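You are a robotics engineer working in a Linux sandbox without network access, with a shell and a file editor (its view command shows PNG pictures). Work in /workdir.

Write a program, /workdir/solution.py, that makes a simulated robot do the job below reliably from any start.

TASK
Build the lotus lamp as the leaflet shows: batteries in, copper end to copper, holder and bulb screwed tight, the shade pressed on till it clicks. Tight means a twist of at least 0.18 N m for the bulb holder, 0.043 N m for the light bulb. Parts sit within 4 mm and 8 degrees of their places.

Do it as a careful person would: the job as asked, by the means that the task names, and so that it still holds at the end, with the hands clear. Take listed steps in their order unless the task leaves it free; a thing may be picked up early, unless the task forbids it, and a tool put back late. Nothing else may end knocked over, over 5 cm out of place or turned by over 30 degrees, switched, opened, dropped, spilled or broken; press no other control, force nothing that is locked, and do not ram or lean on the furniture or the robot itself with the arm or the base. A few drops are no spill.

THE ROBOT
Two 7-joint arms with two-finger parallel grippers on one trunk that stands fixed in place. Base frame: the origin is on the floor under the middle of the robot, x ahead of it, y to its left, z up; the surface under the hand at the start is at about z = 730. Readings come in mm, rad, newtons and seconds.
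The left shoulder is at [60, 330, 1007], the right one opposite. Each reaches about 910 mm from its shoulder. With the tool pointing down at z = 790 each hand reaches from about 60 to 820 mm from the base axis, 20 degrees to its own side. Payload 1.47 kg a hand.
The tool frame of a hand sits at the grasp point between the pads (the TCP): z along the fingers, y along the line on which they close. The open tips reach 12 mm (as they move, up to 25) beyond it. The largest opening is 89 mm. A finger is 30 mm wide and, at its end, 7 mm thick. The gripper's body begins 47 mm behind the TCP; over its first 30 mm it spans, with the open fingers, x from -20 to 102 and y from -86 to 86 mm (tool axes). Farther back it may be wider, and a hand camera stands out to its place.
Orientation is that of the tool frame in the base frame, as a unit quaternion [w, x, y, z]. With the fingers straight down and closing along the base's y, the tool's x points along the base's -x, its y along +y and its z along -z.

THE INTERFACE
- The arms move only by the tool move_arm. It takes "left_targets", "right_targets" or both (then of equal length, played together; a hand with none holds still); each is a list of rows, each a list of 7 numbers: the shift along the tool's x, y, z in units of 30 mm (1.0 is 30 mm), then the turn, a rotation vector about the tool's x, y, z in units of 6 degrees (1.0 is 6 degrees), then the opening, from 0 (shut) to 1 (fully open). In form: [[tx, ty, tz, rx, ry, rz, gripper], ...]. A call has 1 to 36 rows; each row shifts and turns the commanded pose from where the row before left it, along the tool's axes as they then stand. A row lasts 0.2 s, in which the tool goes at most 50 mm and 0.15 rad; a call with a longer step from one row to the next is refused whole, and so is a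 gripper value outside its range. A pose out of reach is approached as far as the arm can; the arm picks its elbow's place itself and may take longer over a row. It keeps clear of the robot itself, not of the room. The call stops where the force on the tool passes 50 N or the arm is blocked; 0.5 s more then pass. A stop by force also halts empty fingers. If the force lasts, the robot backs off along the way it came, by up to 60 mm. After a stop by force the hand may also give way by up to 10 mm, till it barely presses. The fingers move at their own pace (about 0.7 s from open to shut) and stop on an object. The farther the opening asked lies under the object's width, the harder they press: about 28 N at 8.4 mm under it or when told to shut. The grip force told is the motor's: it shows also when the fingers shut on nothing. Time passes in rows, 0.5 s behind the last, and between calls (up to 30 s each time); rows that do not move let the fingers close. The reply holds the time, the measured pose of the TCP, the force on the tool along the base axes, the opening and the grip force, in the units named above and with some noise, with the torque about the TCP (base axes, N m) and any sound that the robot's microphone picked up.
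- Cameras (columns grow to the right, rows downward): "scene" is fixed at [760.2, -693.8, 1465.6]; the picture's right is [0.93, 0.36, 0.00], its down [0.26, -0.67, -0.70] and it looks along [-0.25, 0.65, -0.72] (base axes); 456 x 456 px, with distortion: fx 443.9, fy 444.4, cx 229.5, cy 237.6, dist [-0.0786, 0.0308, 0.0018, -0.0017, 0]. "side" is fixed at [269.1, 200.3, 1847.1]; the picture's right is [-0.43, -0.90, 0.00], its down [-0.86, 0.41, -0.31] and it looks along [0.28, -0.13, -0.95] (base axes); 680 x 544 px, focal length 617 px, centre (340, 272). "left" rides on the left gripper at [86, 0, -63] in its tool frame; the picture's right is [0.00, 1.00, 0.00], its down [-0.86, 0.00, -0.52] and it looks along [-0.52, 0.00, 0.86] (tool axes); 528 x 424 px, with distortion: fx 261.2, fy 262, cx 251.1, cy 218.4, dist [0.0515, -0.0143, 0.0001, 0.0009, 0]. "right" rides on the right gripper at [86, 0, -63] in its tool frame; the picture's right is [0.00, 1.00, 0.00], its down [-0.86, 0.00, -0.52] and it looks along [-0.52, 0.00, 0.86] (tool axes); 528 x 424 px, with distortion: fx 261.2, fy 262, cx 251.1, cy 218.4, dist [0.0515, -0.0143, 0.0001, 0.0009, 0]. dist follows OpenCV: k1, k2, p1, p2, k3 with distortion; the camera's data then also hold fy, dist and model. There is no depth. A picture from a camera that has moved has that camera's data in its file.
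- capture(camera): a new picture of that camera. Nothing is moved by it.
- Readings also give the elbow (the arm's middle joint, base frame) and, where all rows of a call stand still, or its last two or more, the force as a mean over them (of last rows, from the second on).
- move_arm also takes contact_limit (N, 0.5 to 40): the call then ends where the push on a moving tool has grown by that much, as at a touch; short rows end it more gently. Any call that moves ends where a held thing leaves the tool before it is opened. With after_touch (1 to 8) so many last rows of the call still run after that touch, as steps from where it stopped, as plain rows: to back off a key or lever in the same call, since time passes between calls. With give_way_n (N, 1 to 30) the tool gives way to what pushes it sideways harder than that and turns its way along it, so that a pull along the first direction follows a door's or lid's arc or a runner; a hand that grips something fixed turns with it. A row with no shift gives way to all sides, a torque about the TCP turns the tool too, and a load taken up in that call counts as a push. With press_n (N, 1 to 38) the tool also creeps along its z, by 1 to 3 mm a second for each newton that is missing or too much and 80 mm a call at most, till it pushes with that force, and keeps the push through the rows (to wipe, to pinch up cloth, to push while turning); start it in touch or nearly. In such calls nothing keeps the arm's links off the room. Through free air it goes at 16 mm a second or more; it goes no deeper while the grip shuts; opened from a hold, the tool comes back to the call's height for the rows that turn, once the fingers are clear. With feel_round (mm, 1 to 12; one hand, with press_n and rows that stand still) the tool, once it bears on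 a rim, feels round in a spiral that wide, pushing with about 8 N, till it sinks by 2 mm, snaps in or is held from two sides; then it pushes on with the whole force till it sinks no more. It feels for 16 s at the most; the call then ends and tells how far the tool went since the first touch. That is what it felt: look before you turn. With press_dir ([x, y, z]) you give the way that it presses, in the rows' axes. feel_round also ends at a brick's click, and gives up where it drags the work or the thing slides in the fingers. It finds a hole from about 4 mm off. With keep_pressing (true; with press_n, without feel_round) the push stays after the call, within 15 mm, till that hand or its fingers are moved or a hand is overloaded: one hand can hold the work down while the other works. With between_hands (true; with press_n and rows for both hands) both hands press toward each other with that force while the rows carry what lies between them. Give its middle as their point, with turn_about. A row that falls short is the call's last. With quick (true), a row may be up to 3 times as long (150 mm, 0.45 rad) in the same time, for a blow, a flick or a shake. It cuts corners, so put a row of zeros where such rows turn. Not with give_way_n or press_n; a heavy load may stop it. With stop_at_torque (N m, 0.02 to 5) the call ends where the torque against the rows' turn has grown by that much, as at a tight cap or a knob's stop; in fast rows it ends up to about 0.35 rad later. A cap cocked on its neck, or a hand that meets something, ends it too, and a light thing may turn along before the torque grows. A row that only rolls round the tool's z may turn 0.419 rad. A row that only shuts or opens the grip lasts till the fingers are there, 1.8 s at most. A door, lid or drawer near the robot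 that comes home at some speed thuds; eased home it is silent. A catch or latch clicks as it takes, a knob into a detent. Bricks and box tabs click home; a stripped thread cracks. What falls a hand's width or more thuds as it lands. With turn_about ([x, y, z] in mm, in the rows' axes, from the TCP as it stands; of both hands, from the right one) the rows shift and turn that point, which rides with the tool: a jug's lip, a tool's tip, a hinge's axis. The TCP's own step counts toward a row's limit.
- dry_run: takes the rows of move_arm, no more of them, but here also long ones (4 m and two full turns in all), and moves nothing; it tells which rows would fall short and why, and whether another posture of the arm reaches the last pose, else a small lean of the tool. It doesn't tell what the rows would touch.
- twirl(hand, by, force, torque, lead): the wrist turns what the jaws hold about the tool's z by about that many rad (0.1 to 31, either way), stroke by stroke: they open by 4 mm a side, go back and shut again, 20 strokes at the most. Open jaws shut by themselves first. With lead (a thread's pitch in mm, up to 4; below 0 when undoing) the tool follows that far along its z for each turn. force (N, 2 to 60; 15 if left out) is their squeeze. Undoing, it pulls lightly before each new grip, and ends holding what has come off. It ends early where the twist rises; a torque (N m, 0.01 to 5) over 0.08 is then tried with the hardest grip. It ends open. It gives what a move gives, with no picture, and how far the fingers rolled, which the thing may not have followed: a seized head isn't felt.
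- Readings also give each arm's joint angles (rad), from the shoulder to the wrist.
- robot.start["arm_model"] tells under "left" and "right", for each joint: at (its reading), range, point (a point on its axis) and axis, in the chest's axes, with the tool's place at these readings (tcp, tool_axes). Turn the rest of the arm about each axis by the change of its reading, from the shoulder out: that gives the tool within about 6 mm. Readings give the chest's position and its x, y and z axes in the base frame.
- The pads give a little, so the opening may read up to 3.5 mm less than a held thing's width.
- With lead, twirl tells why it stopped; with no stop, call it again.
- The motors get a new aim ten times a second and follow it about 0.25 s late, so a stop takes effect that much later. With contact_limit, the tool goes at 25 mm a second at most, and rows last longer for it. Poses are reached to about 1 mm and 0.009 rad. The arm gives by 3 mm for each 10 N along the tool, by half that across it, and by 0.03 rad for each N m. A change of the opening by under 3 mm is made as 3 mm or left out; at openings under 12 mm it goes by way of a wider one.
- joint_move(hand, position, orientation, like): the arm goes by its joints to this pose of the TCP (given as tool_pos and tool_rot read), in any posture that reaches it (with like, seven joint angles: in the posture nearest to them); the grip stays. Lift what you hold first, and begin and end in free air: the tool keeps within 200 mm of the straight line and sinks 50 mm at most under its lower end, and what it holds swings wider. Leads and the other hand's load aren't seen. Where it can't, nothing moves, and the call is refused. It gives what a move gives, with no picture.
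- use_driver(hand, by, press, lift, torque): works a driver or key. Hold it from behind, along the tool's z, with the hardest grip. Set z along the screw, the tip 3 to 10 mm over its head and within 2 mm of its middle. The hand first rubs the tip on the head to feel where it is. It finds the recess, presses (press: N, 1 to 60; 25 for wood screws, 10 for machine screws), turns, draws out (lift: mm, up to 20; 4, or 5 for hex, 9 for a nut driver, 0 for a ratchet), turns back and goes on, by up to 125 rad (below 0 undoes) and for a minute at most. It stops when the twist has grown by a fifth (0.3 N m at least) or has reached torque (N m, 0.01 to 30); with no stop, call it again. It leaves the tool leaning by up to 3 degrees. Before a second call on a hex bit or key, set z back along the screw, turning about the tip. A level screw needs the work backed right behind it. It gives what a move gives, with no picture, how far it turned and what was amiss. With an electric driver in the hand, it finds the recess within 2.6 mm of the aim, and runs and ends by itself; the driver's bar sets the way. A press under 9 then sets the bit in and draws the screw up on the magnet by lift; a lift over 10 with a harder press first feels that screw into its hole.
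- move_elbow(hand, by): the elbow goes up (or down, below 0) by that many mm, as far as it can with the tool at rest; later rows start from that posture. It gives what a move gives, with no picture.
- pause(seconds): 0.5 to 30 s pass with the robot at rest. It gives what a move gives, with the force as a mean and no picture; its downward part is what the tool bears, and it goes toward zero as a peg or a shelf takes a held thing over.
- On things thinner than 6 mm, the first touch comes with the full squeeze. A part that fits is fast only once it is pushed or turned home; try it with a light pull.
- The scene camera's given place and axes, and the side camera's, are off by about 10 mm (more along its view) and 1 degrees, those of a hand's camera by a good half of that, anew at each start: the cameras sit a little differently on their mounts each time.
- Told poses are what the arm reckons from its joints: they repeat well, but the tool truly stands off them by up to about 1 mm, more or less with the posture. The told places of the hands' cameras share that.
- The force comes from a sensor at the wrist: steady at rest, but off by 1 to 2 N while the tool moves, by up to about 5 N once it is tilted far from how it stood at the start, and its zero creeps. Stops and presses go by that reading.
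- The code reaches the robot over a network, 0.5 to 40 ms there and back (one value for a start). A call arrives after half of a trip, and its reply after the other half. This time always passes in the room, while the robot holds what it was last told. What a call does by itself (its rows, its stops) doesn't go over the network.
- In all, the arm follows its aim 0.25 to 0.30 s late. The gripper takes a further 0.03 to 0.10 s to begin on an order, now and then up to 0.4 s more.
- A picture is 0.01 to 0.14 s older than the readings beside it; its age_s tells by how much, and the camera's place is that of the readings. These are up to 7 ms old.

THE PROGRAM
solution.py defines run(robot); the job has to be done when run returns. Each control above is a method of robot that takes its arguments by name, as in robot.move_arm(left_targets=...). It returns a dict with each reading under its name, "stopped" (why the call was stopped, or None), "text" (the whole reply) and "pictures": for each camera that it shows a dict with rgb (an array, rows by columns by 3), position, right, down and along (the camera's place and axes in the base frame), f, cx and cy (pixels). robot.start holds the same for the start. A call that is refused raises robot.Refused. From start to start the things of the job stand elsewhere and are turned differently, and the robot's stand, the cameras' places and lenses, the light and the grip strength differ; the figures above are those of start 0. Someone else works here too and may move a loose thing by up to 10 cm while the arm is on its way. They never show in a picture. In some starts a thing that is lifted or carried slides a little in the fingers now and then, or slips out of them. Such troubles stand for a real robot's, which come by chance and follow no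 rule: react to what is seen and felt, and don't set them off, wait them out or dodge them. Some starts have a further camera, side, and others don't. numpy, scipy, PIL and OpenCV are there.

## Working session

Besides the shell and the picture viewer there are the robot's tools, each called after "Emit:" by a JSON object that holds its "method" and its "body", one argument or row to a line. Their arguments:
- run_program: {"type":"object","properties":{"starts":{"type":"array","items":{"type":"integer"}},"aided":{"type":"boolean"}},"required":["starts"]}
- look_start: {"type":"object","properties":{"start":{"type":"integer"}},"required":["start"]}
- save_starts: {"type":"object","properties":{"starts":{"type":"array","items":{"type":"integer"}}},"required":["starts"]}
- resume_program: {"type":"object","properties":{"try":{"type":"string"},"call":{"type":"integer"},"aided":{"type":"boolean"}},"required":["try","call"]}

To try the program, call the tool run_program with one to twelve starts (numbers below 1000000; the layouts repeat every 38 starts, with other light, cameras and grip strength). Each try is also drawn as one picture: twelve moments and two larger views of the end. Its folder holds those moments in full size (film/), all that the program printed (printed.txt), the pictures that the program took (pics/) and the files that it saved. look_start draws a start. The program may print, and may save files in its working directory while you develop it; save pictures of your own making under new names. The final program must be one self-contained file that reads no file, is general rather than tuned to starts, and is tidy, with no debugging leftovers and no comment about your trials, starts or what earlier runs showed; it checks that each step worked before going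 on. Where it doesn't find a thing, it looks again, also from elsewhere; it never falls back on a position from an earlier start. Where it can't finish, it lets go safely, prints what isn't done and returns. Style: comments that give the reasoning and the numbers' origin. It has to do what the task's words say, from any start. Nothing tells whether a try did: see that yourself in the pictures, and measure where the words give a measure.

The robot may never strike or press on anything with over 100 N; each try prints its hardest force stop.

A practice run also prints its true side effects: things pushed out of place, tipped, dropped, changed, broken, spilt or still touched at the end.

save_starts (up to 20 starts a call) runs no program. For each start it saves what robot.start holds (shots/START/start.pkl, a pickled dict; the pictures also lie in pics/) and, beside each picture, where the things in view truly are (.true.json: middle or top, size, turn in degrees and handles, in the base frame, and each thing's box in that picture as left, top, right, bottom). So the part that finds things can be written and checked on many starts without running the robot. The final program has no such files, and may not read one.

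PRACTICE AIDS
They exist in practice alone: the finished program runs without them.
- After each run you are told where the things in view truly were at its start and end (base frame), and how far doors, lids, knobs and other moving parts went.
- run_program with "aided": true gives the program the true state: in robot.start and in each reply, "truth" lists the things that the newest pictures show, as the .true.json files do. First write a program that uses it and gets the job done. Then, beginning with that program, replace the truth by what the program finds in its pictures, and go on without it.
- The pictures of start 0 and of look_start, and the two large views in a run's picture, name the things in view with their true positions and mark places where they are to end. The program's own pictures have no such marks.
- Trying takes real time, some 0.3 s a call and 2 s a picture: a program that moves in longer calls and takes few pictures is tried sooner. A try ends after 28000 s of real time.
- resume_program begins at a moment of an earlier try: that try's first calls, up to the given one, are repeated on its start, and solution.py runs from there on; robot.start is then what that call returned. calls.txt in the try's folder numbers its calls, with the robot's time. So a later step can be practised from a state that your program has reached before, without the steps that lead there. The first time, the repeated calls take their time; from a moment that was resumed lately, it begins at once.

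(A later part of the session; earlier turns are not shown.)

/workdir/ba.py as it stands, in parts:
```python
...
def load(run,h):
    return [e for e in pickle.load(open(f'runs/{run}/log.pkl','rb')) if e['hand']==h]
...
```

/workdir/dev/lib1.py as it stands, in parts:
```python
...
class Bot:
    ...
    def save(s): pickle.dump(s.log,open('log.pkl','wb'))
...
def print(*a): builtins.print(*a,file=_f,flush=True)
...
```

Emit:
{"method": "run_program", "body": {
  "starts": [228,229,230,231,232,233,234,235,236,237,238,239]
}}

```text
start 228: the program ran to its end; ended at 1296 s after 827 calls; force stops 0; side effects: none; picture: runs/044_start228/film.png
truly, at the start (base frame, mm): lamp foot middle [555.0, 79.0, 844.0], turned 114.0 degrees; battery middle [384.0, -119.0, 743.0], turned -78.0 degrees; battery middle [397.0, -182.0, 743.0], turned -78.0 degrees; foot cover middle [619.0, -357.0, 756.0], turned 93.0 degrees; stem sleeve middle [601.0, -263.0, 744.0], turned 143.0 degrees; leaf pair middle [657.0, -90.0, 743.0], turned 23.0 degrees; stem sleeve middle [452.0, -219.0, 744.0], turned -13.0 degrees; leaf pair middle [667.0, -179.0, 743.0], turned -168.0 degrees; stem sleeve middle [606.0, -17.0, 738.0], turned -177.0 degrees; calyx middle [466.0, 348.0, 743.0], turned 173.0 degrees; large petal tier middle [658.0, 482.0, 752.0], turned -62.0 degrees; spacer middle [508.0, 541.0, 740.0], turned 50.0 degrees; medium petal tier middle [593.0, 257.0, 757.0], turned 151.0 degrees; spacer middle [377.0, 260.0, 740.0], turned -16.0 degrees; small petal tier middle [368.0, 474.0, 758.0], turned -39.0 degrees; stamen crown middle [460.0, 267.0, 741.0], turned -97.0 degrees
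truly, at the end (base frame, mm): lamp foot middle [440.0, 77.0, 844.0], turned 154.0 degrees; battery middle [418.0, 88.0, 751.0], turned 154.0 degrees; battery middle [463.0, 66.0, 751.0], turned -26.0 degrees; foot cover middle [441.0, 77.0, 764.0], turned 156.0 degrees; stem sleeve middle [440.0, 78.0, 848.0], turned -134.0 degrees; leaf pair middle [440.0, 77.0, 807.0], turned 33.0 degrees; stem sleeve middle [440.0, 77.0, 792.0], turned 92.0 degrees; leaf pair middle [440.0, 77.0, 835.0], turned -56.0 degrees; stem sleeve middle [440.0, 78.0, 820.0], turned 140.0 degrees; calyx middle [438.0, 81.0, 863.0], turned 115.0 degrees; large petal tier middle [440.0, 77.0, 885.0], turned -145.0 degrees; spacer middle [440.0, 77.0, 915.0], turned -59.0 degrees; medium petal tier middle [440.0, 77.0, 915.0], turned 65.0 degrees; spacer middle [440.0, 76.0, 890.0], turned -96.0 degrees; small petal tier middle [440.0, 77.0, 942.0], turned -147.0 degrees; stamen crown middle [439.0, 77.0, 941.0], turned -174.0 degrees
At the stem sleeve at 54 mm: the right hand was stopped (stopped in row 3 (right hand): the arm was blocked (forearm on something outside); the commanded pose is now the measured one).
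At the stem sleeve at 110 mm: the fingers did not close on the stem sleeve.
The lamp is built.

start 229: the program ran to its end; ended at 1142 s after 689 calls; force stops 0; side effects: none; picture: runs/044_start229/film.png
truly, at the start (base frame, mm): lamp foot middle [589.0, 160.0, 844.0], turned 88.0 degrees; battery middle [528.0, 7.0, 743.0], turned -92.0 degrees; battery middle [527.0, -58.0, 743.0], turned -92.0 degrees; foot cover middle [737.0, -210.0, 756.0], turned 180.0 degrees; stem sleeve middle [628.0, -13.0, 744.0], turned 23.0 degrees; leaf pair middle [768.0, -58.0, 743.0], turned 124.0 degrees; stem sleeve middle [546.0, -250.0, 744.0], turned -107.0 degrees; leaf pair middle [687.0, -49.0, 743.0], turned -92.0 degrees; stem sleeve middle [617.0, -278.0, 744.0], turned -152.0 degrees; calyx middle [567.0, 393.0, 743.0], turned -87.0 degrees; large petal tier middle [766.0, 549.0, 752.0], turned -176.0 degrees; spacer middle [612.0, 579.0, 740.0], turned 82.0 degrees; medium petal tier middle [710.0, 340.0, 757.0], turned -87.0 degrees; spacer middle [556.0, 293.0, 740.0], turned -55.0 degrees; small petal tier middle [521.0, 538.0, 758.0], turned -114.0 degrees; stamen crown middle [455.0, 261.0, 738.0], turned 102.0 degrees
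truly, at the end (base frame, mm): lamp foot middle [484.0, 126.0, 844.0], turned 150.0 degrees; battery middle [463.0, 138.0, 751.0], turned 150.0 degrees; battery middle [505.0, 113.0, 751.0], turned -30.0 degrees; foot cover middle [485.0, 125.0, 764.0], turned 50.0 degrees; stem sleeve middle [485.0, 125.0, 792.0], turned -115.0 degrees; leaf pair middle [485.0, 125.0, 835.0], turned -63.0 degrees; stem sleeve middle [484.0, 125.0, 820.0], turned 53.0 degrees; leaf pair middle [485.0, 125.0, 807.0], turned -150.0 degrees; stem sleeve middle [485.0, 125.0, 848.0], turned -54.0 degrees; calyx middle [481.0, 125.0, 863.0], turned -178.0 degrees; large petal tier middle [484.0, 126.0, 885.0], turned 87.0 degrees; spacer middle [485.0, 126.0, 915.0], turned -36.0 degrees; medium petal tier middle [485.0, 126.0, 915.0], turned -180.0 degrees; spacer middle [484.0, 126.0, 890.0], turned -151.0 degrees; small petal tier middle [485.0, 126.0, 942.0], turned 149.0 degrees; stamen crown middle [484.0, 126.0, 941.0], turned -24.0 degrees
The lamp is built.

start 230: the program ran to its end; ended at 1321 s after 845 calls; force stops 0; side effects: none; picture: runs/044_start230/film.png
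truly, at the start (base frame, mm): lamp foot middle [664.0, 141.0, 844.0], turned -68.0 degrees; battery middle [463.0, -3.0, 743.0], turned -94.0 degrees; battery middle [458.0, -68.0, 743.0], turned -94.0 degrees; foot cover middle [573.0, -247.0, 756.0], turned 46.0 degrees; stem sleeve middle [578.0, 12.0, 744.0], turned 121.0 degrees; leaf pair middle [721.0, -96.0, 743.0], turned 103.0 degrees; stem sleeve middle [499.0, 30.0, 744.0], turned -131.0 degrees; leaf pair middle [589.0, -103.0, 743.0], turned -19.0 degrees; stem sleeve middle [428.0, -202.0, 744.0], turned 80.0 degrees; calyx middle [508.0, 407.0, 743.0], turned -89.0 degrees; large petal tier middle [630.0, 561.0, 752.0], turned -12.0 degrees; spacer middle [468.0, 469.0, 740.0], turned 10.0 degrees; medium petal tier middle [653.0, 313.0, 757.0], turned -89.0 degrees; spacer middle [397.0, 490.0, 738.0], turned 152.0 degrees; small petal tier middle [437.0, 597.0, 758.0], turned 49.0 degrees; stamen crown middle [454.0, 319.0, 741.0], turned -170.0 degrees
truly, at the end (base frame, mm): lamp foot middle [430.0, 105.0, 844.0], turned -26.0 degrees; battery middle [408.0, 117.0, 751.0], turned 154.0 degrees; battery middle [452.0, 94.0, 751.0], turned -26.0 degrees; foot cover middle [430.0, 105.0, 764.0], turned 130.0 degrees; stem sleeve middle [430.0, 105.0, 820.0], turned 24.0 degrees; leaf pair middle [430.0, 106.0, 835.0], turned 126.0 degrees; stem sleeve middle [430.0, 106.0, 792.0], turned 164.0 degrees; leaf pair middle [430.0, 106.0, 807.0], turned 36.0 degrees; stem sleeve middle [430.0, 106.0, 848.0], turned -144.0 degrees; calyx middle [427.0, 105.0, 863.0], turned -172.0 degrees; large petal tier middle [430.0, 106.0, 885.0], turned -143.0 degrees; spacer middle [430.0, 106.0, 890.0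], turned 94.0 degrees; medium petal tier middle [430.0, 106.0, 915.0], turned -176.0 degrees; spacer middle [430.0, 106.0, 915.0], turned 99.0 degrees; small petal tier middle [430.0, 105.0, 942.0], turned -83.0 degrees; stamen crown middle [430.0, 105.0, 941.0], turned 105.0 degrees
At the spacer at 156 mm: the left hand did not arrive (stopped in row 16 (left hand): the held thing left the tool; the commanded pose is now the measured one).
The lamp is built.

start 231: the program ran to its end; ended at 1275 s after 801 calls; force stops 0; side effects: none; picture: runs/044_start231/film.png
truly, at the start (base frame, mm): lamp foot middle [568.0, 64.0, 844.0], turned 83.0 degrees; battery middle [443.0, -132.0, 743.0], turned -89.0 degrees; battery middle [445.0, -197.0, 743.0], turned -89.0 degrees; foot cover middle [638.0, -420.0, 756.0], turned 71.0 degrees; stem sleeve middle [656.0, -322.0, 744.0], turned -68.0 degrees; leaf pair middle [679.0, -177.0, 743.0], turned -89.0 degrees; stem sleeve middle [526.0, -105.0, 744.0], turned 0.0 degrees; leaf pair middle [604.0, -179.0, 743.0], turned -89.0 degrees; stem sleeve middle [410.0, -356.0, 744.0], turned 111.0 degrees; calyx middle [422.0, 299.0, 743.0], turned -2.0 degrees; large petal tier middle [688.0, 464.0, 752.0], turned 66.0 degrees; spacer middle [548.0, 457.0, 740.0], turned 36.0 degrees; medium petal tier middle [733.0, 273.0, 753.0], turned -83.0 degrees; spacer middle [495.0, 208.0, 740.0], turned 149.0 degrees; small petal tier middle [413.0, 442.0, 758.0], turned 143.0 degrees; stamen crown middle [414.0, 214.0, 741.0], turned -162.0 degrees
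truly, at the end (base frame, mm): lamp foot middle [436.0, 37.0, 844.0], turned 137.0 degrees; battery middle [419.0, 54.0, 751.0], turned 137.0 degrees; battery middle [454.0, 19.0, 751.0], turned -43.0 degrees; foot cover middle [436.0, 37.0, 764.0], turned 148.0 degrees; stem sleeve middle [436.0, 37.0, 848.0], turned 21.0 degrees; leaf pair middle [436.0, 37.0, 835.0], turned -73.0 degrees; stem sleeve middle [436.0, 37.0, 792.0], turned 69.0 degrees; leaf pair middle [436.0, 37.0, 807.0], turned 17.0 degrees; stem sleeve middle [436.0, 37.0, 820.0], turned -110.0 degrees; calyx middle [434.0, 34.0, 863.0], turned -114.0 degrees; large petal tier middle [435.0, 37.0, 885.0], turned -42.0 degrees; spacer middle [436.0, 36.0, 915.0], turned -72.0 degrees; medium petal tier middle [436.0, 37.0, 915.0], turned -133.0 degrees; spacer middle [436.0, 37.0, 890.0], turned 85.0 degrees; small petal tier middle [436.0, 37.0, 942.0], turned 14.0 degrees; stamen crown middle [436.0, 37.0, 941.0], turned 120.0 degrees
At the small petal tier at 190 mm: the left hand does not get to its rest.
At the small petal tier at 190 mm: the left hand does not get to its rest.
The lamp is built.

start 232: the program ran to its end; ended at 1344 s after 820 calls; force stops 0; side effects: none; picture: runs/044_start232/film.png
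truly, at the start (base frame, mm): lamp foot middle [442.0, 151.0, 844.0], turned 88.0 degrees; battery middle [340.0, -19.0, 743.0], turned -90.0 degrees; battery middle [340.0, -84.0, 743.0], turned -90.0 degrees; foot cover middle [592.0, -310.0, 754.0], turned -176.0 degrees; stem sleeve middle [449.0, -337.0, 738.0], turned 18.0 degrees; leaf pair middle [607.0, 5.0, 743.0], turned 143.0 degrees; stem sleeve middle [263.0, -64.0, 738.0], turned 73.0 degrees; leaf pair middle [500.0, -70.0, 743.0], turned -90.0 degrees; stem sleeve middle [414.0, -160.0, 744.0], turned 27.0 degrees; calyx middle [378.0, 409.0, 743.0], turned -93.0 degrees; large petal tier middle [469.0, 584.0, 752.0], turned -114.0 degrees; spacer middle [309.0, 392.0, 740.0], turned -107.0 degrees; medium petal tier middle [572.0, 322.0, 757.0], turned -119.0 degrees; spacer middle [381.0, 272.0, 739.0], turned 171.0 degrees; small petal tier middle [314.0, 595.0, 758.0], turned 178.0 degrees; stamen crown middle [287.0, 487.0, 741.0], turned -3.0 degrees
truly, at the end (base frame, mm): lamp foot middle [443.0, 150.0, 844.0], turned 155.0 degrees; battery middle [421.0, 161.0, 751.0], turned 155.0 degrees; battery middle [465.0, 140.0, 751.0], turned -25.0 degrees; foot cover middle [444.0, 150.0, 764.0], turned -93.0 degrees; stem sleeve middle [444.0, 151.0, 848.0], turned -169.0 degrees; leaf pair middle [443.0, 151.0, 807.0], turned -145.0 degrees; stem sleeve middle [443.0, 151.0, 792.0], turned -82.0 degrees; leaf pair middle [443.0, 150.0, 835.0], turned 124.0 degrees; stem sleeve middle [443.0, 150.0, 820.0], turned 180.0 degrees; calyx middle [439.0, 150.0, 863.0], turned -171.0 degrees; large petal tier middle [443.0, 151.0, 885.0], turned 153.0 degrees; spacer middle [444.0, 151.0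, 890.0], turned 167.0 degrees; medium petal tier middle [444.0, 151.0, 915.0], turned -175.0 degrees; spacer middle [443.0, 151.0, 915.0], turned 169.0 degrees; small petal tier middle [443.0, 151.0, 942.0], turned 34.0 degrees; stamen crown middle [443.0, 151.0, 941.0], turned -116.0 degrees
At the spacer at 156 mm: the spacer is not where it was seen.
The lamp is built.

start 233: the program ran to its end; ended at 1333 s after 812 calls; force stops 0; side effects: none; picture: runs/044_start233/film.png
truly, at the start (base frame, mm): lamp foot middle [616.0, 97.0, 844.0], turned 47.0 degrees; battery middle [531.0, -78.0, 743.0], turned -88.0 degrees; battery middle [533.0, -143.0, 743.0], turned -88.0 degrees; foot cover middle [777.0, -367.0, 754.0], turned -159.0 degrees; stem sleeve middle [657.0, -21.0, 738.0], turned 179.0 degrees; leaf pair middle [800.0, -158.0, 743.0], turned 38.0 degrees; stem sleeve middle [602.0, -67.0, 744.0], turned -114.0 degrees; leaf pair middle [630.0, -233.0, 743.0], turned -83.0 degrees; stem sleeve middle [570.0, -208.0, 744.0], turned -89.0 degrees; calyx middle [581.0, 378.0, 743.0], turned -180.0 degrees; large petal tier middle [754.0, 453.0, 752.0], turned 4.0 degrees; spacer middle [722.0, 349.0, 740.0], turned 34.0 degrees; medium petal tier middle [787.0, 249.0, 757.0], turned 70.0 degrees; spacer middle [648.0, 258.0, 740.0], turned 108.0 degrees; small petal tier middle [535.0, 537.0, 758.0], turned -67.0 degrees; stamen crown middle [551.0, 280.0, 741.0], turned -58.0 degrees
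truly, at the end (base frame, mm): lamp foot middle [532.0, 79.0, 844.0], turned -23.0 degrees; battery middle [554.0, 69.0, 751.0], turned -23.0 degrees; battery middle [510.0, 89.0, 751.0], turned 157.0 degrees; foot cover middle [531.0, 79.0, 764.0], turned -133.0 degrees; stem sleeve middle [532.0, 79.0, 792.0], turned 24.0 degrees; leaf pair middle [531.0, 79.0, 835.0], turned -54.0 degrees; stem sleeve middle [532.0, 79.0, 820.0], turned 70.0 degrees; leaf pair middle [532.0, 79.0, 807.0], turned 36.0 degrees; stem sleeve middle [532.0, 79.0, 848.0], turned -20.0 degrees; calyx middle [533.0, 83.0, 863.0], turned 81.0 degrees; large petal tier middle [532.0, 79.0, 885.0], turned -85.0 degrees; spacer middle [532.0, 79.0, 915.0], turned -63.0 degrees; medium petal tier middle [532.0, 80.0, 915.0], turned 5.0 degrees; spacer middle [532.0, 79.0, 890.0], turned 16.0 degrees; small petal tier middle [532.0, 79.0, 942.0], turned 157.0 degrees; stamen crown middle [532.0, 79.0, 941.0], turned -145.0 degrees
At the leaf pair at 98 mm: the fingers did not close on the leaf pair.
The lamp is built.

start 234: the program ran to its end; ended at 1802 s after 1064 calls; force stops 0; side effects: none; picture: runs/044_start234/film.png
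truly, at the start (base frame, mm): lamp foot middle [635.0, 94.0, 844.0], turned -89.0 degrees; battery middle [490.0, -69.0, 743.0], turned -90.0 degrees; battery middle [490.0, -134.0, 743.0], turned -90.0 degrees; foot cover middle [771.0, -292.0, 755.0], turned 126.0 degrees; stem sleeve middle [488.0, -10.0, 738.0], turned 14.0 degrees; leaf pair middle [770.0, -29.0, 740.0], turned 114.0 degrees; stem sleeve middle [426.0, -303.0, 738.0], turned 106.0 degrees; leaf pair middle [651.0, -62.0, 743.0], turned 81.0 degrees; stem sleeve middle [635.0, -262.0, 744.0], turned 27.0 degrees; calyx middle [553.0, 394.0, 743.0], turned -86.0 degrees; large petal tier middle [702.0, 494.0, 752.0], turned 119.0 degrees; spacer middle [488.0, 414.0, 740.0], turned 101.0 degrees; medium petal tier middle [761.0, 303.0, 757.0], turned -75.0 degrees; spacer middle [548.0, 222.0, 734.0], turned 115.0 degrees; small petal tier middle [532.0, 493.0, 758.0], turned 169.0 degrees; stamen crown middle [461.0, 258.0, 741.0], turned -159.0 degrees
truly, at the end (base frame, mm): lamp foot middle [486.0, 147.0, 844.0], turned -28.0 degrees; battery middle [464.0, 160.0, 751.0], turned 152.0 degrees; battery middle [507.0, 136.0, 751.0], turned -28.0 degrees; foot cover middle [487.0, 147.0, 764.0], turned 147.0 degrees; stem sleeve middle [486.0, 148.0, 792.0], turned -106.0 degrees; leaf pair middle [486.0, 148.0, 835.0], turned 122.0 degrees; stem sleeve middle [487.0, 148.0, 848.0], turned -148.0 degrees; leaf pair middle [486.0, 147.0, 807.0], turned 32.0 degrees; stem sleeve middle [486.0, 147.0, 820.0], turned -65.0 degrees; calyx middle [483.0, 147.0, 863.0], turned -170.0 degrees; large petal tier middle [486.0, 148.0, 885.0], turned 34.0 degrees; spacer middle [486.0, 148.0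, 915.0], turned -9.0 degrees; medium petal tier middle [486.0, 148.0, 915.0], turned -177.0 degrees; spacer middle [486.0, 148.0, 890.0], turned 59.0 degrees; small petal tier middle [486.0, 147.0, 942.0], turned 29.0 degrees; stamen crown middle [486.0, 148.0, 941.0], turned 121.0 degrees
At the stem sleeve at 82 mm: the right hand did not arrive (stopped in row 31 (right hand): the held thing left the tool; the commanded pose is now the measured one).
At the large petal tier at 140 mm: the large petal tier has moved.
At the stamen crown at 206 mm: the left hand cannot get there.
At the stamen crown at 206 mm: the left hand did not arrive (stopped in row 4 (left hand): the held thing left the tool; the commanded pose is now the measured one).
At the bulb holder at 216 mm: there is no way to grip the bulb holder.
The lamp is built.

start 235: the program ran to its end; ended at 1132 s after 706 calls; force stops 0; side effects: none; picture: runs/044_start235/film.png
truly, at the start (base frame, mm): lamp foot middle [713.0, 57.0, 844.0], turned -80.0 degrees; battery middle [499.0, -134.0, 743.0], turned -91.0 degrees; battery middle [498.0, -199.0, 743.0], turned -91.0 degrees; foot cover middle [767.0, -388.0, 755.0], turned -106.0 degrees; stem sleeve middle [453.0, -397.0, 744.0], turned -46.0 degrees; leaf pair middle [743.0, -90.0, 741.0], turned -11.0 degrees; stem sleeve middle [427.0, -74.0, 738.0], turned 23.0 degrees; leaf pair middle [615.0, -202.0, 743.0], turned 176.0 degrees; stem sleeve middle [599.0, -118.0, 744.0], turned 126.0 degrees; calyx middle [549.0, 323.0, 743.0], turned 177.0 degrees; large petal tier middle [752.0, 464.0, 752.0], turned 66.0 degrees; spacer middle [484.0, 372.0, 740.0], turned 167.0 degrees; medium petal tier middle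 [739.0, 232.0, 757.0], turned 164.0 degrees; spacer middle [437.0, 377.0, 734.0], turned 175.0 degrees; small petal tier middle [538.0, 472.0, 758.0], turned 24.0 degrees; stamen crown middle [512.0, 231.0, 741.0], turned -166.0 degrees
truly, at the end (base frame, mm): lamp foot middle [485.0, 67.0, 844.0], turned -29.0 degrees; battery middle [463.0, 79.0, 751.0], turned 151.0 degrees; battery middle [507.0, 54.0, 751.0], turned -29.0 degrees; foot cover middle [485.0, 67.0, 764.0], turned -76.0 degrees; stem sleeve middle [484.0, 67.0, 848.0], turned 63.0 degrees; leaf pair middle [485.0, 67.0, 835.0], turned 119.0 degrees; stem sleeve middle [485.0, 68.0, 792.0], turned 132.0 degrees; leaf pair middle [485.0, 67.0, 807.0], turned -149.0 degrees; stem sleeve middle [484.0, 67.0, 820.0], turned 176.0 degrees; calyx middle [483.0, 71.0, 863.0], turned 118.0 degrees; large petal tier middle [484.0, 67.0, 885.0], turned -26.0 degrees; spacer middle [485.0, 67.0, 890.0], turned 69.0 degrees; medium petal tier middle [485.0, 67.0, 915.0], turned 62.0 degrees; spacer middle [485.0, 68.0, 915.0], turned 84.0 degrees; small petal tier middle [485.0, 67.0, 942.0], turned -90.0 degrees; stamen crown middle [484.0, 67.0, 941.0], turned 113.0 degrees
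The lamp is built.

start 236: the program ran to its end; ended at 1283 s after 817 calls; force stops 0; side effects: none; picture: runs/044_start236/film.png
truly, at the start (base frame, mm): lamp foot middle [520.0, 156.0, 844.0], turned 56.0 degrees; battery middle [440.0, -19.0, 743.0], turned -90.0 degrees; battery middle [440.0, -84.0, 743.0], turned -90.0 degrees; foot cover middle [668.0, -320.0, 754.0], turned -56.0 degrees; stem sleeve middle [521.0, -196.0, 744.0], turned 165.0 degrees; leaf pair middle [693.0, -41.0, 743.0], turned -81.0 degrees; stem sleeve middle [382.0, 17.0, 741.0], turned -116.0 degrees; leaf pair middle [559.0, 3.0, 743.0], turned -26.0 degrees; stem sleeve middle [438.0, -123.0, 744.0], turned -125.0 degrees; calyx middle [484.0, 392.0, 743.0], turned -81.0 degrees; large petal tier middle [623.0, 567.0, 752.0], turned -133.0 degrees; spacer middle [560.0, 426.0, 740.0], turned 129.0 degrees; medium petal tier middle [724.0, 335.0, 753.0], turned -80.0 degrees; spacer middle [604.0, 287.0, 738.0], turned -29.0 degrees; small petal tier middle [424.0, 574.0, 758.0], turned -31.0 degrees; stamen crown middle [383.0, 468.0, 741.0], turned -9.0 degrees
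truly, at the end (base frame, mm): lamp foot middle [434.0, 85.0, 844.0], turned -37.0 degrees; battery middle [454.0, 69.0, 751.0], turned -37.0 degrees; battery middle [415.0, 100.0, 751.0], turned 143.0 degrees; foot cover middle [434.0, 85.0, 764.0], turned -3.0 degrees; stem sleeve middle [434.0, 85.0, 848.0], turned -123.0 degrees; leaf pair middle [434.0, 85.0, 835.0], turned -67.0 degrees; stem sleeve middle [434.0, 85.0, 792.0], turned -100.0 degrees; leaf pair middle [434.0, 85.0, 807.0], turned 22.0 degrees; stem sleeve middle [434.0, 85.0, 820.0], turned -26.0 degrees; calyx middle [431.0, 87.0, 863.0], turned 139.0 degrees; large petal tier middle [434.0, 85.0, 885.0], turned 85.0 degrees; spacer middle [434.0, 85.0, 915.0], turned 31.0 degrees; medium petal tier middle [434.0, 85.0, 915.0], turned 174.0 degrees; spacer middle [434.0, 85.0, 890.0], turned -115.0 degrees; small petal tier middle [434.0, 85.0, 942.0], turned -165.0 degrees; stamen crown middle [434.0, 85.0, 941.0], turned -118.0 degrees
At the spacer at 156 mm: the spacer has moved.
The lamp is built.

start 237: the program ran to its end; ended at 1221 s after 714 calls; force stops 0; side effects: none; picture: runs/044_start237/film.png
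truly, at the start (base frame, mm): lamp foot middle [426.0, 52.0, 844.0], turned -168.0 degrees; battery middle [351.0, -139.0, 743.0], turned -91.0 degrees; battery middle [350.0, -204.0, 743.0], turned -91.0 degrees; foot cover middle [603.0, -409.0, 754.0], turned -58.0 degrees; stem sleeve middle [461.0, -74.0, 738.0], turned 97.0 degrees; leaf pair middle [611.0, -117.0, 743.0], turned -103.0 degrees; stem sleeve middle [331.0, -245.0, 744.0], turned -32.0 degrees; leaf pair middle [511.0, -192.0, 743.0], turned -91.0 degrees; stem sleeve middle [383.0, -84.0, 738.0], turned 2.0 degrees; calyx middle [331.0, 289.0, 743.0], turned -158.0 degrees; large petal tier middle [594.0, 409.0, 752.0], turned 167.0 degrees; spacer middle [461.0, 430.0, 740.0], turned 5.0 degrees; medium petal tier middle [588.0, 218.0, 757.0], turned -173.0 degrees; spacer middle [343.0, 502.0, 738.0], turned 13.0 degrees; small petal tier middle [378.0, 432.0, 758.0], turned -90.0 degrees; stamen crown middle [480.0, 162.0, 740.0], turned 173.0 degrees
truly, at the end (base frame, mm): lamp foot middle [425.0, 53.0, 844.0], turned 147.0 degrees; battery middle [446.0, 39.0, 751.0], turned -33.0 degrees; battery middle [405.0, 67.0, 751.0], turned 147.0 degrees; foot cover middle [425.0, 53.0, 764.0], turned 22.0 degrees; stem sleeve middle [425.0, 53.0, 792.0], turned -158.0 degrees; leaf pair middle [425.0, 53.0, 807.0], turned -155.0 degrees; stem sleeve middle [426.0, 53.0, 848.0], turned 40.0 degrees; leaf pair middle [425.0, 53.0, 835.0], turned 117.0 degrees; stem sleeve middle [425.0, 53.0, 820.0], turned 79.0 degrees; calyx middle [426.0, 56.0, 863.0], turned 70.0 degrees; large petal tier middle [425.0, 53.0, 885.0], turned 84.0 degrees; spacer middle [426.0, 52.0, 890.0], turned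 -103.0 degrees; medium petal tier middle [425.0, 53.0, 915.0], turned 118.0 degrees; spacer middle [425.0, 53.0, 915.0], turned -166.0 degrees; small petal tier middle [426.0, 53.0, 942.0], turned 145.0 degrees; stamen crown middle [426.0, 53.0, 941.0], turned 68.0 degrees
The lamp is built.

start 238: the program ran to its end; ended at 1176 s after 736 calls; force stops 0; side effects: none; picture: runs/044_start238/film.png
truly, at the start (base frame, mm): lamp foot middle [669.0, 198.0, 844.0], turned -98.0 degrees; battery middle [497.0, 13.0, 743.0], turned -84.0 degrees; battery middle [504.0, -52.0, 743.0], turned -84.0 degrees; foot cover middle [723.0, -215.0, 756.0], turned -180.0 degrees; stem sleeve middle [428.0, -146.0, 738.0], turned -52.0 degrees; leaf pair middle [750.0, -32.0, 743.0], turned -58.0 degrees; stem sleeve middle [575.0, -182.0, 744.0], turned -144.0 degrees; leaf pair middle [641.0, 29.0, 743.0], turned 102.0 degrees; stem sleeve middle [616.0, -256.0, 744.0], turned -72.0 degrees; calyx middle [527.0, 484.0, 743.0], turned 155.0 degrees; large petal tier middle [711.0, 592.0, 752.0], turned -8.0 degrees; spacer middle [459.0, 501.0, 740.0], turned -93.0 degrees; medium petal tier middle [742.0, 416.0, 757.0], turned -139.0 degrees; spacer middle [574.0, 407.0, 740.0], turned -39.0 degrees; small petal tier middle [460.0, 639.0, 758.0], turned -11.0 degrees; stamen crown middle [481.0, 356.0, 741.0], turned -138.0 degrees
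truly, at the end (base frame, mm): lamp foot middle [480.0, 143.0, 844.0], turned -26.0 degrees; battery middle [458.0, 155.0, 751.0], turned 154.0 degrees; battery middle [502.0, 132.0, 751.0], turned -26.0 degrees; foot cover middle [480.0, 143.0, 764.0], turned 55.0 degrees; stem sleeve middle [479.0, 143.0, 792.0], turned -15.0 degrees; leaf pair middle [479.0, 144.0, 835.0], turned 121.0 degrees; stem sleeve middle [479.0, 144.0, 820.0], turned -62.0 degrees; leaf pair middle [479.0, 143.0, 807.0], turned 35.0 degrees; stem sleeve middle [479.0, 144.0, 848.0], turned 19.0 degrees; calyx middle [482.0, 146.0, 863.0], turned 46.0 degrees; large petal tier middle [479.0, 144.0, 885.0], turned -146.0 degrees; spacer middle [479.0, 143.0, 915.0], turned 156.0 degrees; medium petal tier middle [479.0, 144.0, 915.0], turned 122.0 degrees; spacer middle [479.0, 144.0, 890.0], turned -123.0 degrees; small petal tier middle [480.0, 144.0, 942.0], turned -147.0 degrees; stamen crown middle [480.0, 143.0, 941.0], turned 134.0 degrees
The lamp is built.

start 239: the program ran to its end; ended at 2090 s after 1389 calls; force stops 0; side effects: none; picture: runs/044_start239/film.png
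truly, at the start (base frame, mm): lamp foot middle [573.0, -28.0, 844.0], turned 87.0 degrees; battery middle [490.0, -169.0, 743.0], turned -90.0 degrees; battery middle [490.0, -234.0, 743.0], turned -90.0 degrees; foot cover middle [690.0, -395.0, 756.0], turned -90.0 degrees; stem sleeve middle [602.0, -375.0, 744.0], turned 130.0 degrees; leaf pair middle [725.0, -220.0, 743.0], turned -90.0 degrees; stem sleeve middle [679.0, -221.0, 744.0], turned -135.0 degrees; leaf pair middle [592.0, -302.0, 743.0], turned 178.0 degrees; stem sleeve middle [772.0, -379.0, 738.0], turned -146.0 degrees; calyx middle [621.0, 436.0, 743.0], turned 29.0 degrees; large petal tier middle [773.0, 375.0, 752.0], turned -178.0 degrees; spacer middle [641.0, 306.0, 740.0], turned 130.0 degrees; medium petal tier middle [737.0, 148.0, 757.0], turned 22.0 degrees; spacer middle [432.0, 166.0, 734.0], turned -109.0 degrees; small petal tier middle [500.0, 422.0, 758.0], turned -109.0 degrees; stamen crown middle [579.0, 164.0, 741.0], turned -25.0 degrees
truly, at the end (base frame, mm): lamp foot middle [483.0, 62.0, 844.0], turned 145.0 degrees; battery middle [463.0, 78.0, 751.0], turned 145.0 degrees; battery middle [503.0, 47.0, 751.0], turned -35.0 degrees; foot cover middle [483.0, 62.0, 764.0], turned -32.0 degrees; stem sleeve middle [483.0, 62.0, 792.0], turned -32.0 degrees; leaf pair middle [484.0, 62.0, 807.0], turned -154.0 degrees; stem sleeve middle [848.0, -185.0, 738.0], turned 84.0 degrees; leaf pair middle [484.0, 63.0, 835.0], turned -65.0 degrees; stem sleeve middle [484.0, 63.0, 820.0], turned -64.0 degrees; calyx middle [621.0, 436.0, 743.0], turned 29.0 degrees; large petal tier middle [773.0, 375.0, 752.0], turned -178.0 degrees; spacer middle [641.0, 306.0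, 740.0], turned 130.0 degrees; medium petal tier middle [737.0, 148.0, 757.0], turned 22.0 degrees; spacer middle [432.0, 166.0, 734.0], turned -109.0 degrees; small petal tier middle [500.0, 422.0, 758.0], turned -109.0 degrees; stamen crown middle [579.0, 164.0, 741.0], turned -25.0 degrees
ight hand): the held thing left the tool; the commanded pose is now the measured one).
At the stem sleeve at 54 mm: the right hand was stopped (stopped in row 3 (right hand): the arm was blocked (forearm on something outside); the commanded pose is now the measured one).
At the stem sleeve at 82 mm: the right hand did not arrive (stopped in row 2 (right hand): the arm was blocked; the commanded pose is now the measured one).
At the stem sleeve at 82 mm: the fingers met something beside the stem sleeve.
At the stem sleeve at 82 mm: the right hand was stopped (stopped in row 5 (right hand): the arm was blocked (forearm on something outside); the commanded pose is now the measured one).
At the stem sleeve at 110 mm: the right hand was stopped (stopped in row 6 (right hand): the arm was blocked (forearm on something outside); the commanded pose is now the measured one).
At the stem sleeve at 110 mm: the right hand was stopped (stopped in row 3 (right hand): the arm was blocked (forearm on something outside); the commanded pose is now the measured one).
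At the stem sleeve at 110 mm: the right hand was stopped (stopped in row 4 (right hand): the arm was blocked; the commanded pose is now the measured one).
At the stem sleeve at 110 mm: the right hand was stopped (stopped in row 3 (right hand): the arm was blocked; the commanded pose is now the measured one).
At the stem sleeve at 110 mm: the right hand was stopped (stopped in row 3 (right hand): the arm was blocked (forearm on something outside); the commanded pose is now the measured one).
At the stem sleeve at 110 mm: the right hand was stopped (stopped in row 3 (right hand): the arm was blocked (forearm on something outside); the commanded pose is now the measured one).
At the stem sleeve at 110 mm: the right hand was stopped (stopped in row 3 (right hand): the arm was blocked (forearm on something outside); the commanded pose is now the measured one).
At the stem sleeve at 110 mm: the right hand was stopped (stopped in row 4 (right hand): the arm was blocked (forearm on something outside); the commanded pose is now the measured one).
Not done: the stem sleeve at 110 mm, the calyx at 126 mm, the large petal tier at 140 mm, the spacer at 156 mm, the medium petal tier at 165 mm, the spacer at 181 mm, the small petal tier at 190 mm, the stamen crown at 206 mm, the bulb holder at 216 mm, tightening the bulb holder, the light bulb at 236 mm, tightening the light bulb, the shade at 236 mm, pressing the shade home.
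```

```bash
cd /workdir && ls runs/044_start239 | head; cat runs/044_start239/printed.txt | cut -c1-200; grep -n -i -B3 "blocked" runs/044_start239/calls.txt | cut -c1-260 | head -60
```

```text
calls.txt
film
film.png
pics
printed.txt
solution.py
At the stem sleeve at 54 mm: the right hand did not arrive (stopped in row 11 (right hand): the held thing left the tool; the commanded pose is now the measured one).
At the stem sleeve at 54 mm: the right hand did not arrive (stopped in row 3 (right hand): the held thing left the tool; the commanded pose is now the measured one).
At the stem sleeve at 54 mm: the right hand was stopped (stopped in row 3 (right hand): the arm was blocked (forearm on something outside); the commanded pose is now the measured one).
At the stem sleeve at 82 mm: the right hand did not arrive (stopped in row 2 (right hand): the arm was blocked; the commanded pose is now the measured one).
At the stem sleeve at 82 mm: the fingers met something beside the stem sleeve.
At the stem sleeve at 82 mm: the right hand was stopped (stopped in row 5 (right hand): the arm was blocked (forearm on something outside); the commanded pose is now the measured one).
At the stem sleeve at 110 mm: the right hand was stopped (stopped in row 6 (right hand): the arm was blocked (forearm on something outside); the commanded pose is now the measured one).
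At the stem sleeve at 110 mm: the right hand was stopped (stopped in row 3 (right hand): the arm was blocked (forearm on something outside); the commanded pose is now the measured one).
At the stem sleeve at 110 mm: the right hand was stopped (stopped in row 4 (right hand): the arm was blocked; the commanded pose is now the measured one).
At the stem sleeve at 110 mm: the right hand was stopped (stopped in row 3 (right hand): the arm was blocked; the commanded pose is now the measured one).
At the stem sleeve at 110 mm: the right hand was stopped (stopped in row 3 (right hand): the arm was blocked (forearm on something outside); the commanded pose is now the measured one).
At the stem sleeve at 110 mm: the right hand was stopped (stopped in row 3 (right hand): the arm was blocked (forearm on something outside); the commanded pose is now the measured one).
At the stem sleeve at 110 mm: the right hand was stopped (stopped in row 3 (right hand): the arm was blocked (forearm on something outside); the commanded pose is now the measured one).
At the stem sleeve at 110 mm: the right hand was stopped (stopped in row 4 (right hand): the arm was blocked (forearm on something outside); the commanded pose is now the measured one).
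Not done: the stem sleeve at 110 mm, the calyx at 126 mm, the large petal tier at 140 mm, the spacer at 156 mm, the medium petal tier at 165 mm, the spacer at 181 mm, the small petal tier at 190 mm, t
```

View /workdir/runs/044_start239/film.png

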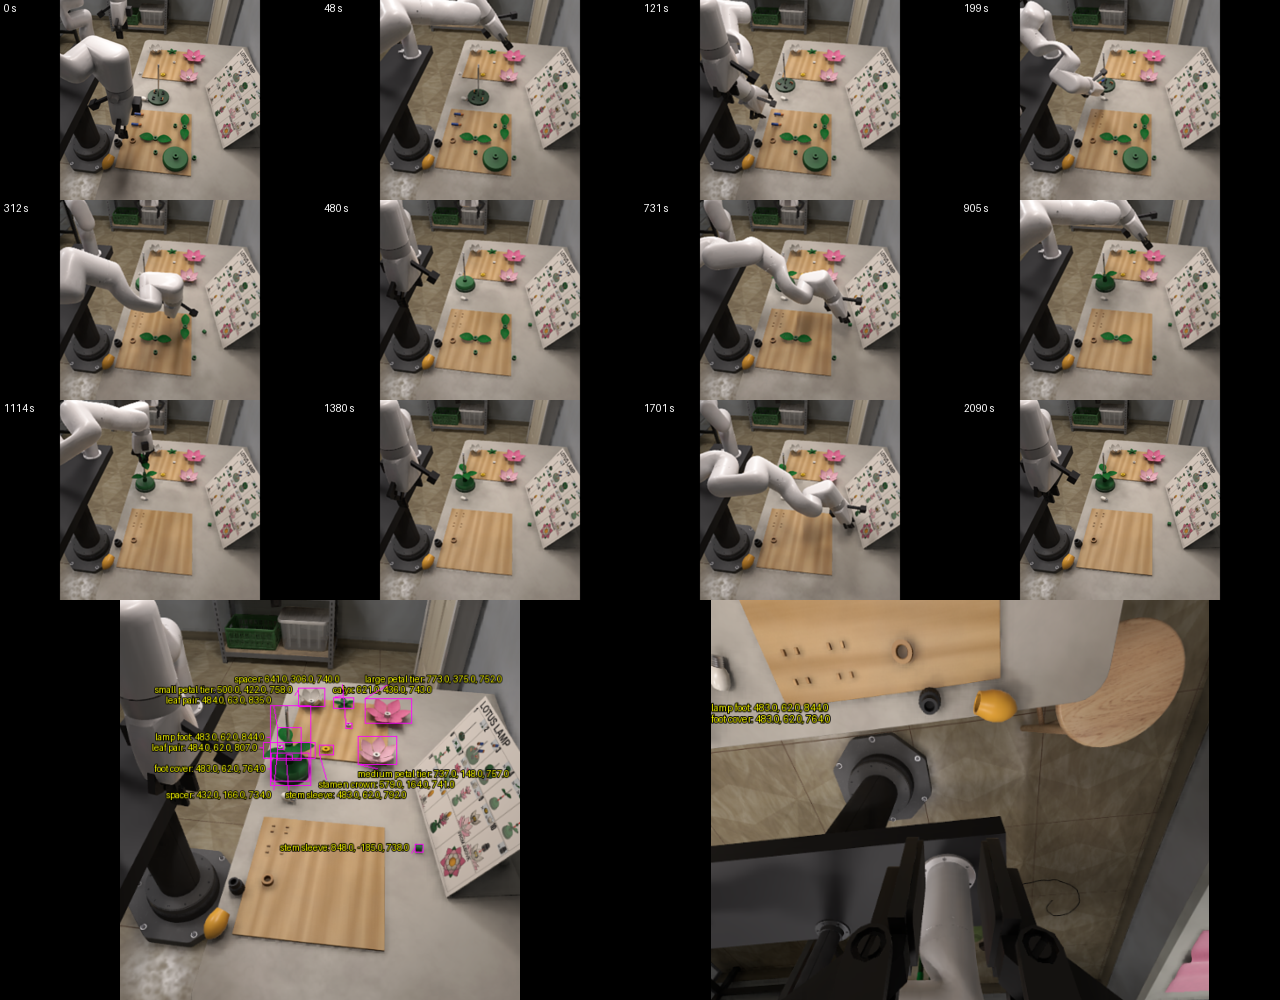

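```bash
cd /workdir && ls runs/044_start239/film; head -5 runs/044_start239/calls.txt; grep -n -i "stop" runs/044_start239/calls.txt | cut -c1-200 | head -30; ls runs/044_start239/pics | tail -5; cat src/dbg.py; cat res.py
```

```text
00_0s.png
01_48s.png
02_121s.png
03_199s.png
04_312s.png
05_480s.png
06_731s.png
07_905s.png
08_1114s.png
09_1380s.png
10_1701s.png
11_2090s.png
1 1.0 s move_arm
2 4.5 s joint_move
3 5.9 s move_arm
4 9.8 s joint_move
5 12.2 s move_arm
990_right.png
992_right.json
992_right.png
994_right.json
994_right.png


import builtins, pickle, time, traceback, os
MAX_TROUBLES = 14
def enough():
    _now['k'] += 1
    return _now['k'] >= MAX_TROUBLES
_log = open('log.txt', 'a')
np.set_printoptions(precision=2, suppress=True, linewidth=200)
def say(*a): builtins.print(*a, file=_log, flush=True)
_now = {'clock': 0, 'n': 0, 't0': time.time(), 'crops': [], 'k': 0}
def clock(): return '%.0f s, call %d, real %.0f' % (_now['clock'], _now['n'], time.time() - _now['t0'])
def where(): return [f'{f.name}:{f.lineno}' for f in traceback.extract_tb(__import__('sys').exc_info()[2])][1:]
_read = Arm.read
def read(self, reply):
    _read(self, reply); _now['clock'] = reply.get('clock', 0)
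    self.text = ' | '.join(l for l in reply.get('text', '').split('\n') if not any(k in l for k in ('tool_', 'elbow', 'joint', 'chest', 'finger_', 'wrist_', 'clock', 'mean force')))
    if 'heard' in reply.get('text', '') or (self.stopped and not any(k in self.stopped for k in ('as much as was asked','it sank','torque asked'))): say('    HEARD', self.text, self.force, self.pose[:3, 3])
Arm.read = read
_shots = []
def look(self):
    pic = self.robot.capture(camera=self.side)["pictures"][self.side]
    view = View(pic, self); view.number = len(_shots)
    _shots.append(dict(side=self.side, pose=self.pose, gap=self.gap, mount=self.mount, pic={k: (cv2.imencode('.png', np.asarray(v, np.uint8))[1] if k == 'rgb' else v) for k, v in pic.items()}))
    return view
Arm.look = look
_fits = []
def draw(shape, frame, views, label):
    _fits.append((label, frame, [(v.number, v.eye) for v in views]))
    for v in views:
        pts = carry(frame, shape.edges(carry(inverse(frame), v.eye))[0])
        if not len(pts): continue
        uv = v.project(pts); lo, hi = np.clip(uv.min(0), 0, 528), np.clip(uv.max(0), 0, 528); c = (lo + hi) / 2; h = (hi - lo).max() * .6 + 6; S = 100 / h
        M = np.array([[S, 0, 100 - S * c[0]], [0, S, 100 - S * c[1]]]); im = cv2.warpAffine(v.rgb[..., ::-1].copy(), M, (200, 200), flags=cv2.INTER_CUBIC)
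        im = (255 * (im / 255.) ** .8).astype(np.uint8)
        for q in uv[v.shows(pts)]: cv2.circle(im, tuple(int(a * 8) for a in M @ [*q, 1]), 3, (0, 0, 255), -1, cv2.LINE_AA, 3)
        cv2.putText(im, '%d %s' % (v.number, label), (2, 12), cv2.FONT_HERSHEY_SIMPLEX, .42, (0, 255, 255), 1)
        _now['crops'].append(im)
def dump():
    pickle.dump(dict(shots=_shots, fits=_fits, crops=[cv2.imencode('.jpg', c)[1] for c in _now['crops']]), open('dbg.pkl', 'wb'))
class _Counted:
    def __init__(s, r): s._r = r
    def __getattr__(s, k):
        f = getattr(s._r, k)
        if k in ('start', 'Refused'): return f
        def g(**kw):
            r = f(**kw)
            _now['n'] += 1
            return r
        return g
_run = run
def run(robot):
    try: _run(_Counted(robot))
    finally: say('end', clock()); dump()
_states = []
def _kinds(): return {k.name: k for k in globals().values() if isinstance(k, Kind)}
def snap(job, label, left=None):
    T = lambda t: (t.kind.name, t.frame.copy())
    if job.map is None: return
    _states.append(dict(label=label, call=_now['n'], left=left, lamp=job.lamp.frame.copy(), parts=[T(p) for p in job.lamp.parts[2:]], loose=[T(t) for t in job.loose],
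        leaflet=job.leaflet, boards=np.packbits(job.map.boards), table=np.packbits(job.map.table), worker=job.worker and job.worker.side, placed=job.placed and T(job.placed), missed=list(job.missed), refuted=list(job.refuted), skew=job.skew,
        held=job.held and (job.held[0].side, T(job.held[1])), origin=job.origin and T(job.origin),
        arms=[{k: getattr(a, k) for k in ('mount', 'pose', 'command', 'adrift', 'opening', 'gap', 'joints', 'squeeze', 'force', 'elbow', 'heard')} for a in job.arms]))
def restore(job, s):
    K = _kinds(); T = lambda t: Thing(K[t[0]], np.array(t[1]))
    job.lamp = Lamp(np.array(s['lamp']))
    for n, f in s['parts']: job.lamp.add(K[n], np.array(f))
    job.loose, job.leaflet, job.skew = [T(t) for t in s['loose']], s['leaflet'], s['skew']
    m = job.map = Map.__new__(Map)
    x, y = np.meshgrid(np.arange(180, 960, CELL), np.arange(-640, 820, CELL), indexing="ij"); m.grid = np.dstack([x, y, np.full(x.shape, TABLE + 15)])
    m.boards, m.table = (np.unpackbits(s[k])[:x.size].reshape(x.shape) > 0 for k in ('boards', 'table')); m.free = m.table.copy()
    A = {a.side: a for a in job.arms}
    for a, d in zip(job.arms, s['arms']): a.__dict__.update(d)
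    job.placed = T(s['placed']) if isinstance(s.get('placed'), tuple) else None; job.missed, job.refuted = list(s.get('missed', [])), list(s.get('refuted', []))
    job.worker = A.get(s['worker']); job.held = s['held'] and (A[s['held'][0]], T(s['held'][1])); job.origin = s['origin'] and T(s['origin'])
def dump():
    pickle.dump(dict(shots=_shots, fits=_fits, states=_states, crops=[cv2.imencode('.jpg', c)[1] for c in _now['crops']]), open('dbg.pkl', 'wb'))
def resume(job, steps):
    if '_RESUME' not in globals(): return steps, False
    import base64, zlib
    s = pickle.loads(zlib.decompress(base64.b64decode(_RESUME))); restore(job, s); _now['n'] = s['call']
    return steps[len(steps) - s['left']:], True
"""res.py RUN index : build solution.py that resumes at that snapshot; prints the call number"""
import sys,glob,pickle,zlib,base64,os
f=sorted(glob.glob(f'/workdir/runs/{sys.argv[1]}*'))[-1]; D=pickle.load(open(f+'/dbg.pkl','rb'))
if len(sys.argv)<3:
    for i,s in enumerate(D['states']): print(i,s['call'],s['label'])
else:
    s=D['states'][int(sys.argv[2])]
    open('/tmp/resume.py','w').write('_RESUME = %r\n'%base64.b64encode(zlib.compress(pickle.dumps(s))).decode())
    os.system('./build.sh /tmp/resume.py'); print(os.path.basename(f),s['call'],s['label'])
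```

```bash
cd /workdir && python -c "
from PIL import Image
a=[Image.open('runs/044_start239/film/'+n) for n in ('06_731s.png','10_1701s.png')]
print(a[0].size)
w,h=a[0].size
o=Image.new('RGB',(2*w,h)); o.paste(a[0],(0,0)); o.paste(a[1],(w,0)); o=o.resize((o.width*3//2,o.height*3//2)); o.save('v.png')"
python - <<'E'
import pickle,glob
import numpy as np
np.set_printoptions(precision=1,suppress=True)
f=sorted(glob.glob('/workdir/shots/*/start.pkl'))[0]
s=pickle.load(open(f,'rb'))
m=s['arm_model']['right']
for k,v in m.items(): print(k,np.array(v))
E
grep -l "forearm on" runs/*/log.txt runs/*/printed.txt 2>/dev/null; grep -n -i "forearm" NOTES* notes* 2>/dev/null | head
```

```text
(640, 400)
at [ 1.4 -0.6 -0.8  2.1 -0.4  1.5 -2.4]
range [[-3.1  3.1]
 [-2.   2.1]
 [-3.1  3.1]
 [-0.1  3.2]
 [-3.1  3.1]
 [-1.7  3.1]
 [-3.1  3.1]]
point [[  60.  -330.     0. ]
 [  60.  -330.     0. ]
 [  26.7 -492.5  241.5]
 [  69.1 -469.8  262.6]
 [ 351.4 -266.3  309.6]
 [ 351.4 -266.3  309.6]
 [ 408.8 -216.6  212.6]]
axis [[ 0.   0.   1. ]
 [-1.   0.2  0. ]
 [-0.1 -0.6  0.8]
 [-0.6  0.7  0.4]
 [ 0.8  0.7 -0.1]
 [-0.7  0.8 -0. ]
 [ 0.  -0.  -1. ]]
slides [False False False False False False False]
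tcp [ 408.9 -216.7   62.8]
tool_axes [[-1. -0. -0.]
 [-0.  1. -0.]
 [ 0. -0. -1.]]
runs/044_start228/printed.txt
runs/044_start239/printed.txt
```

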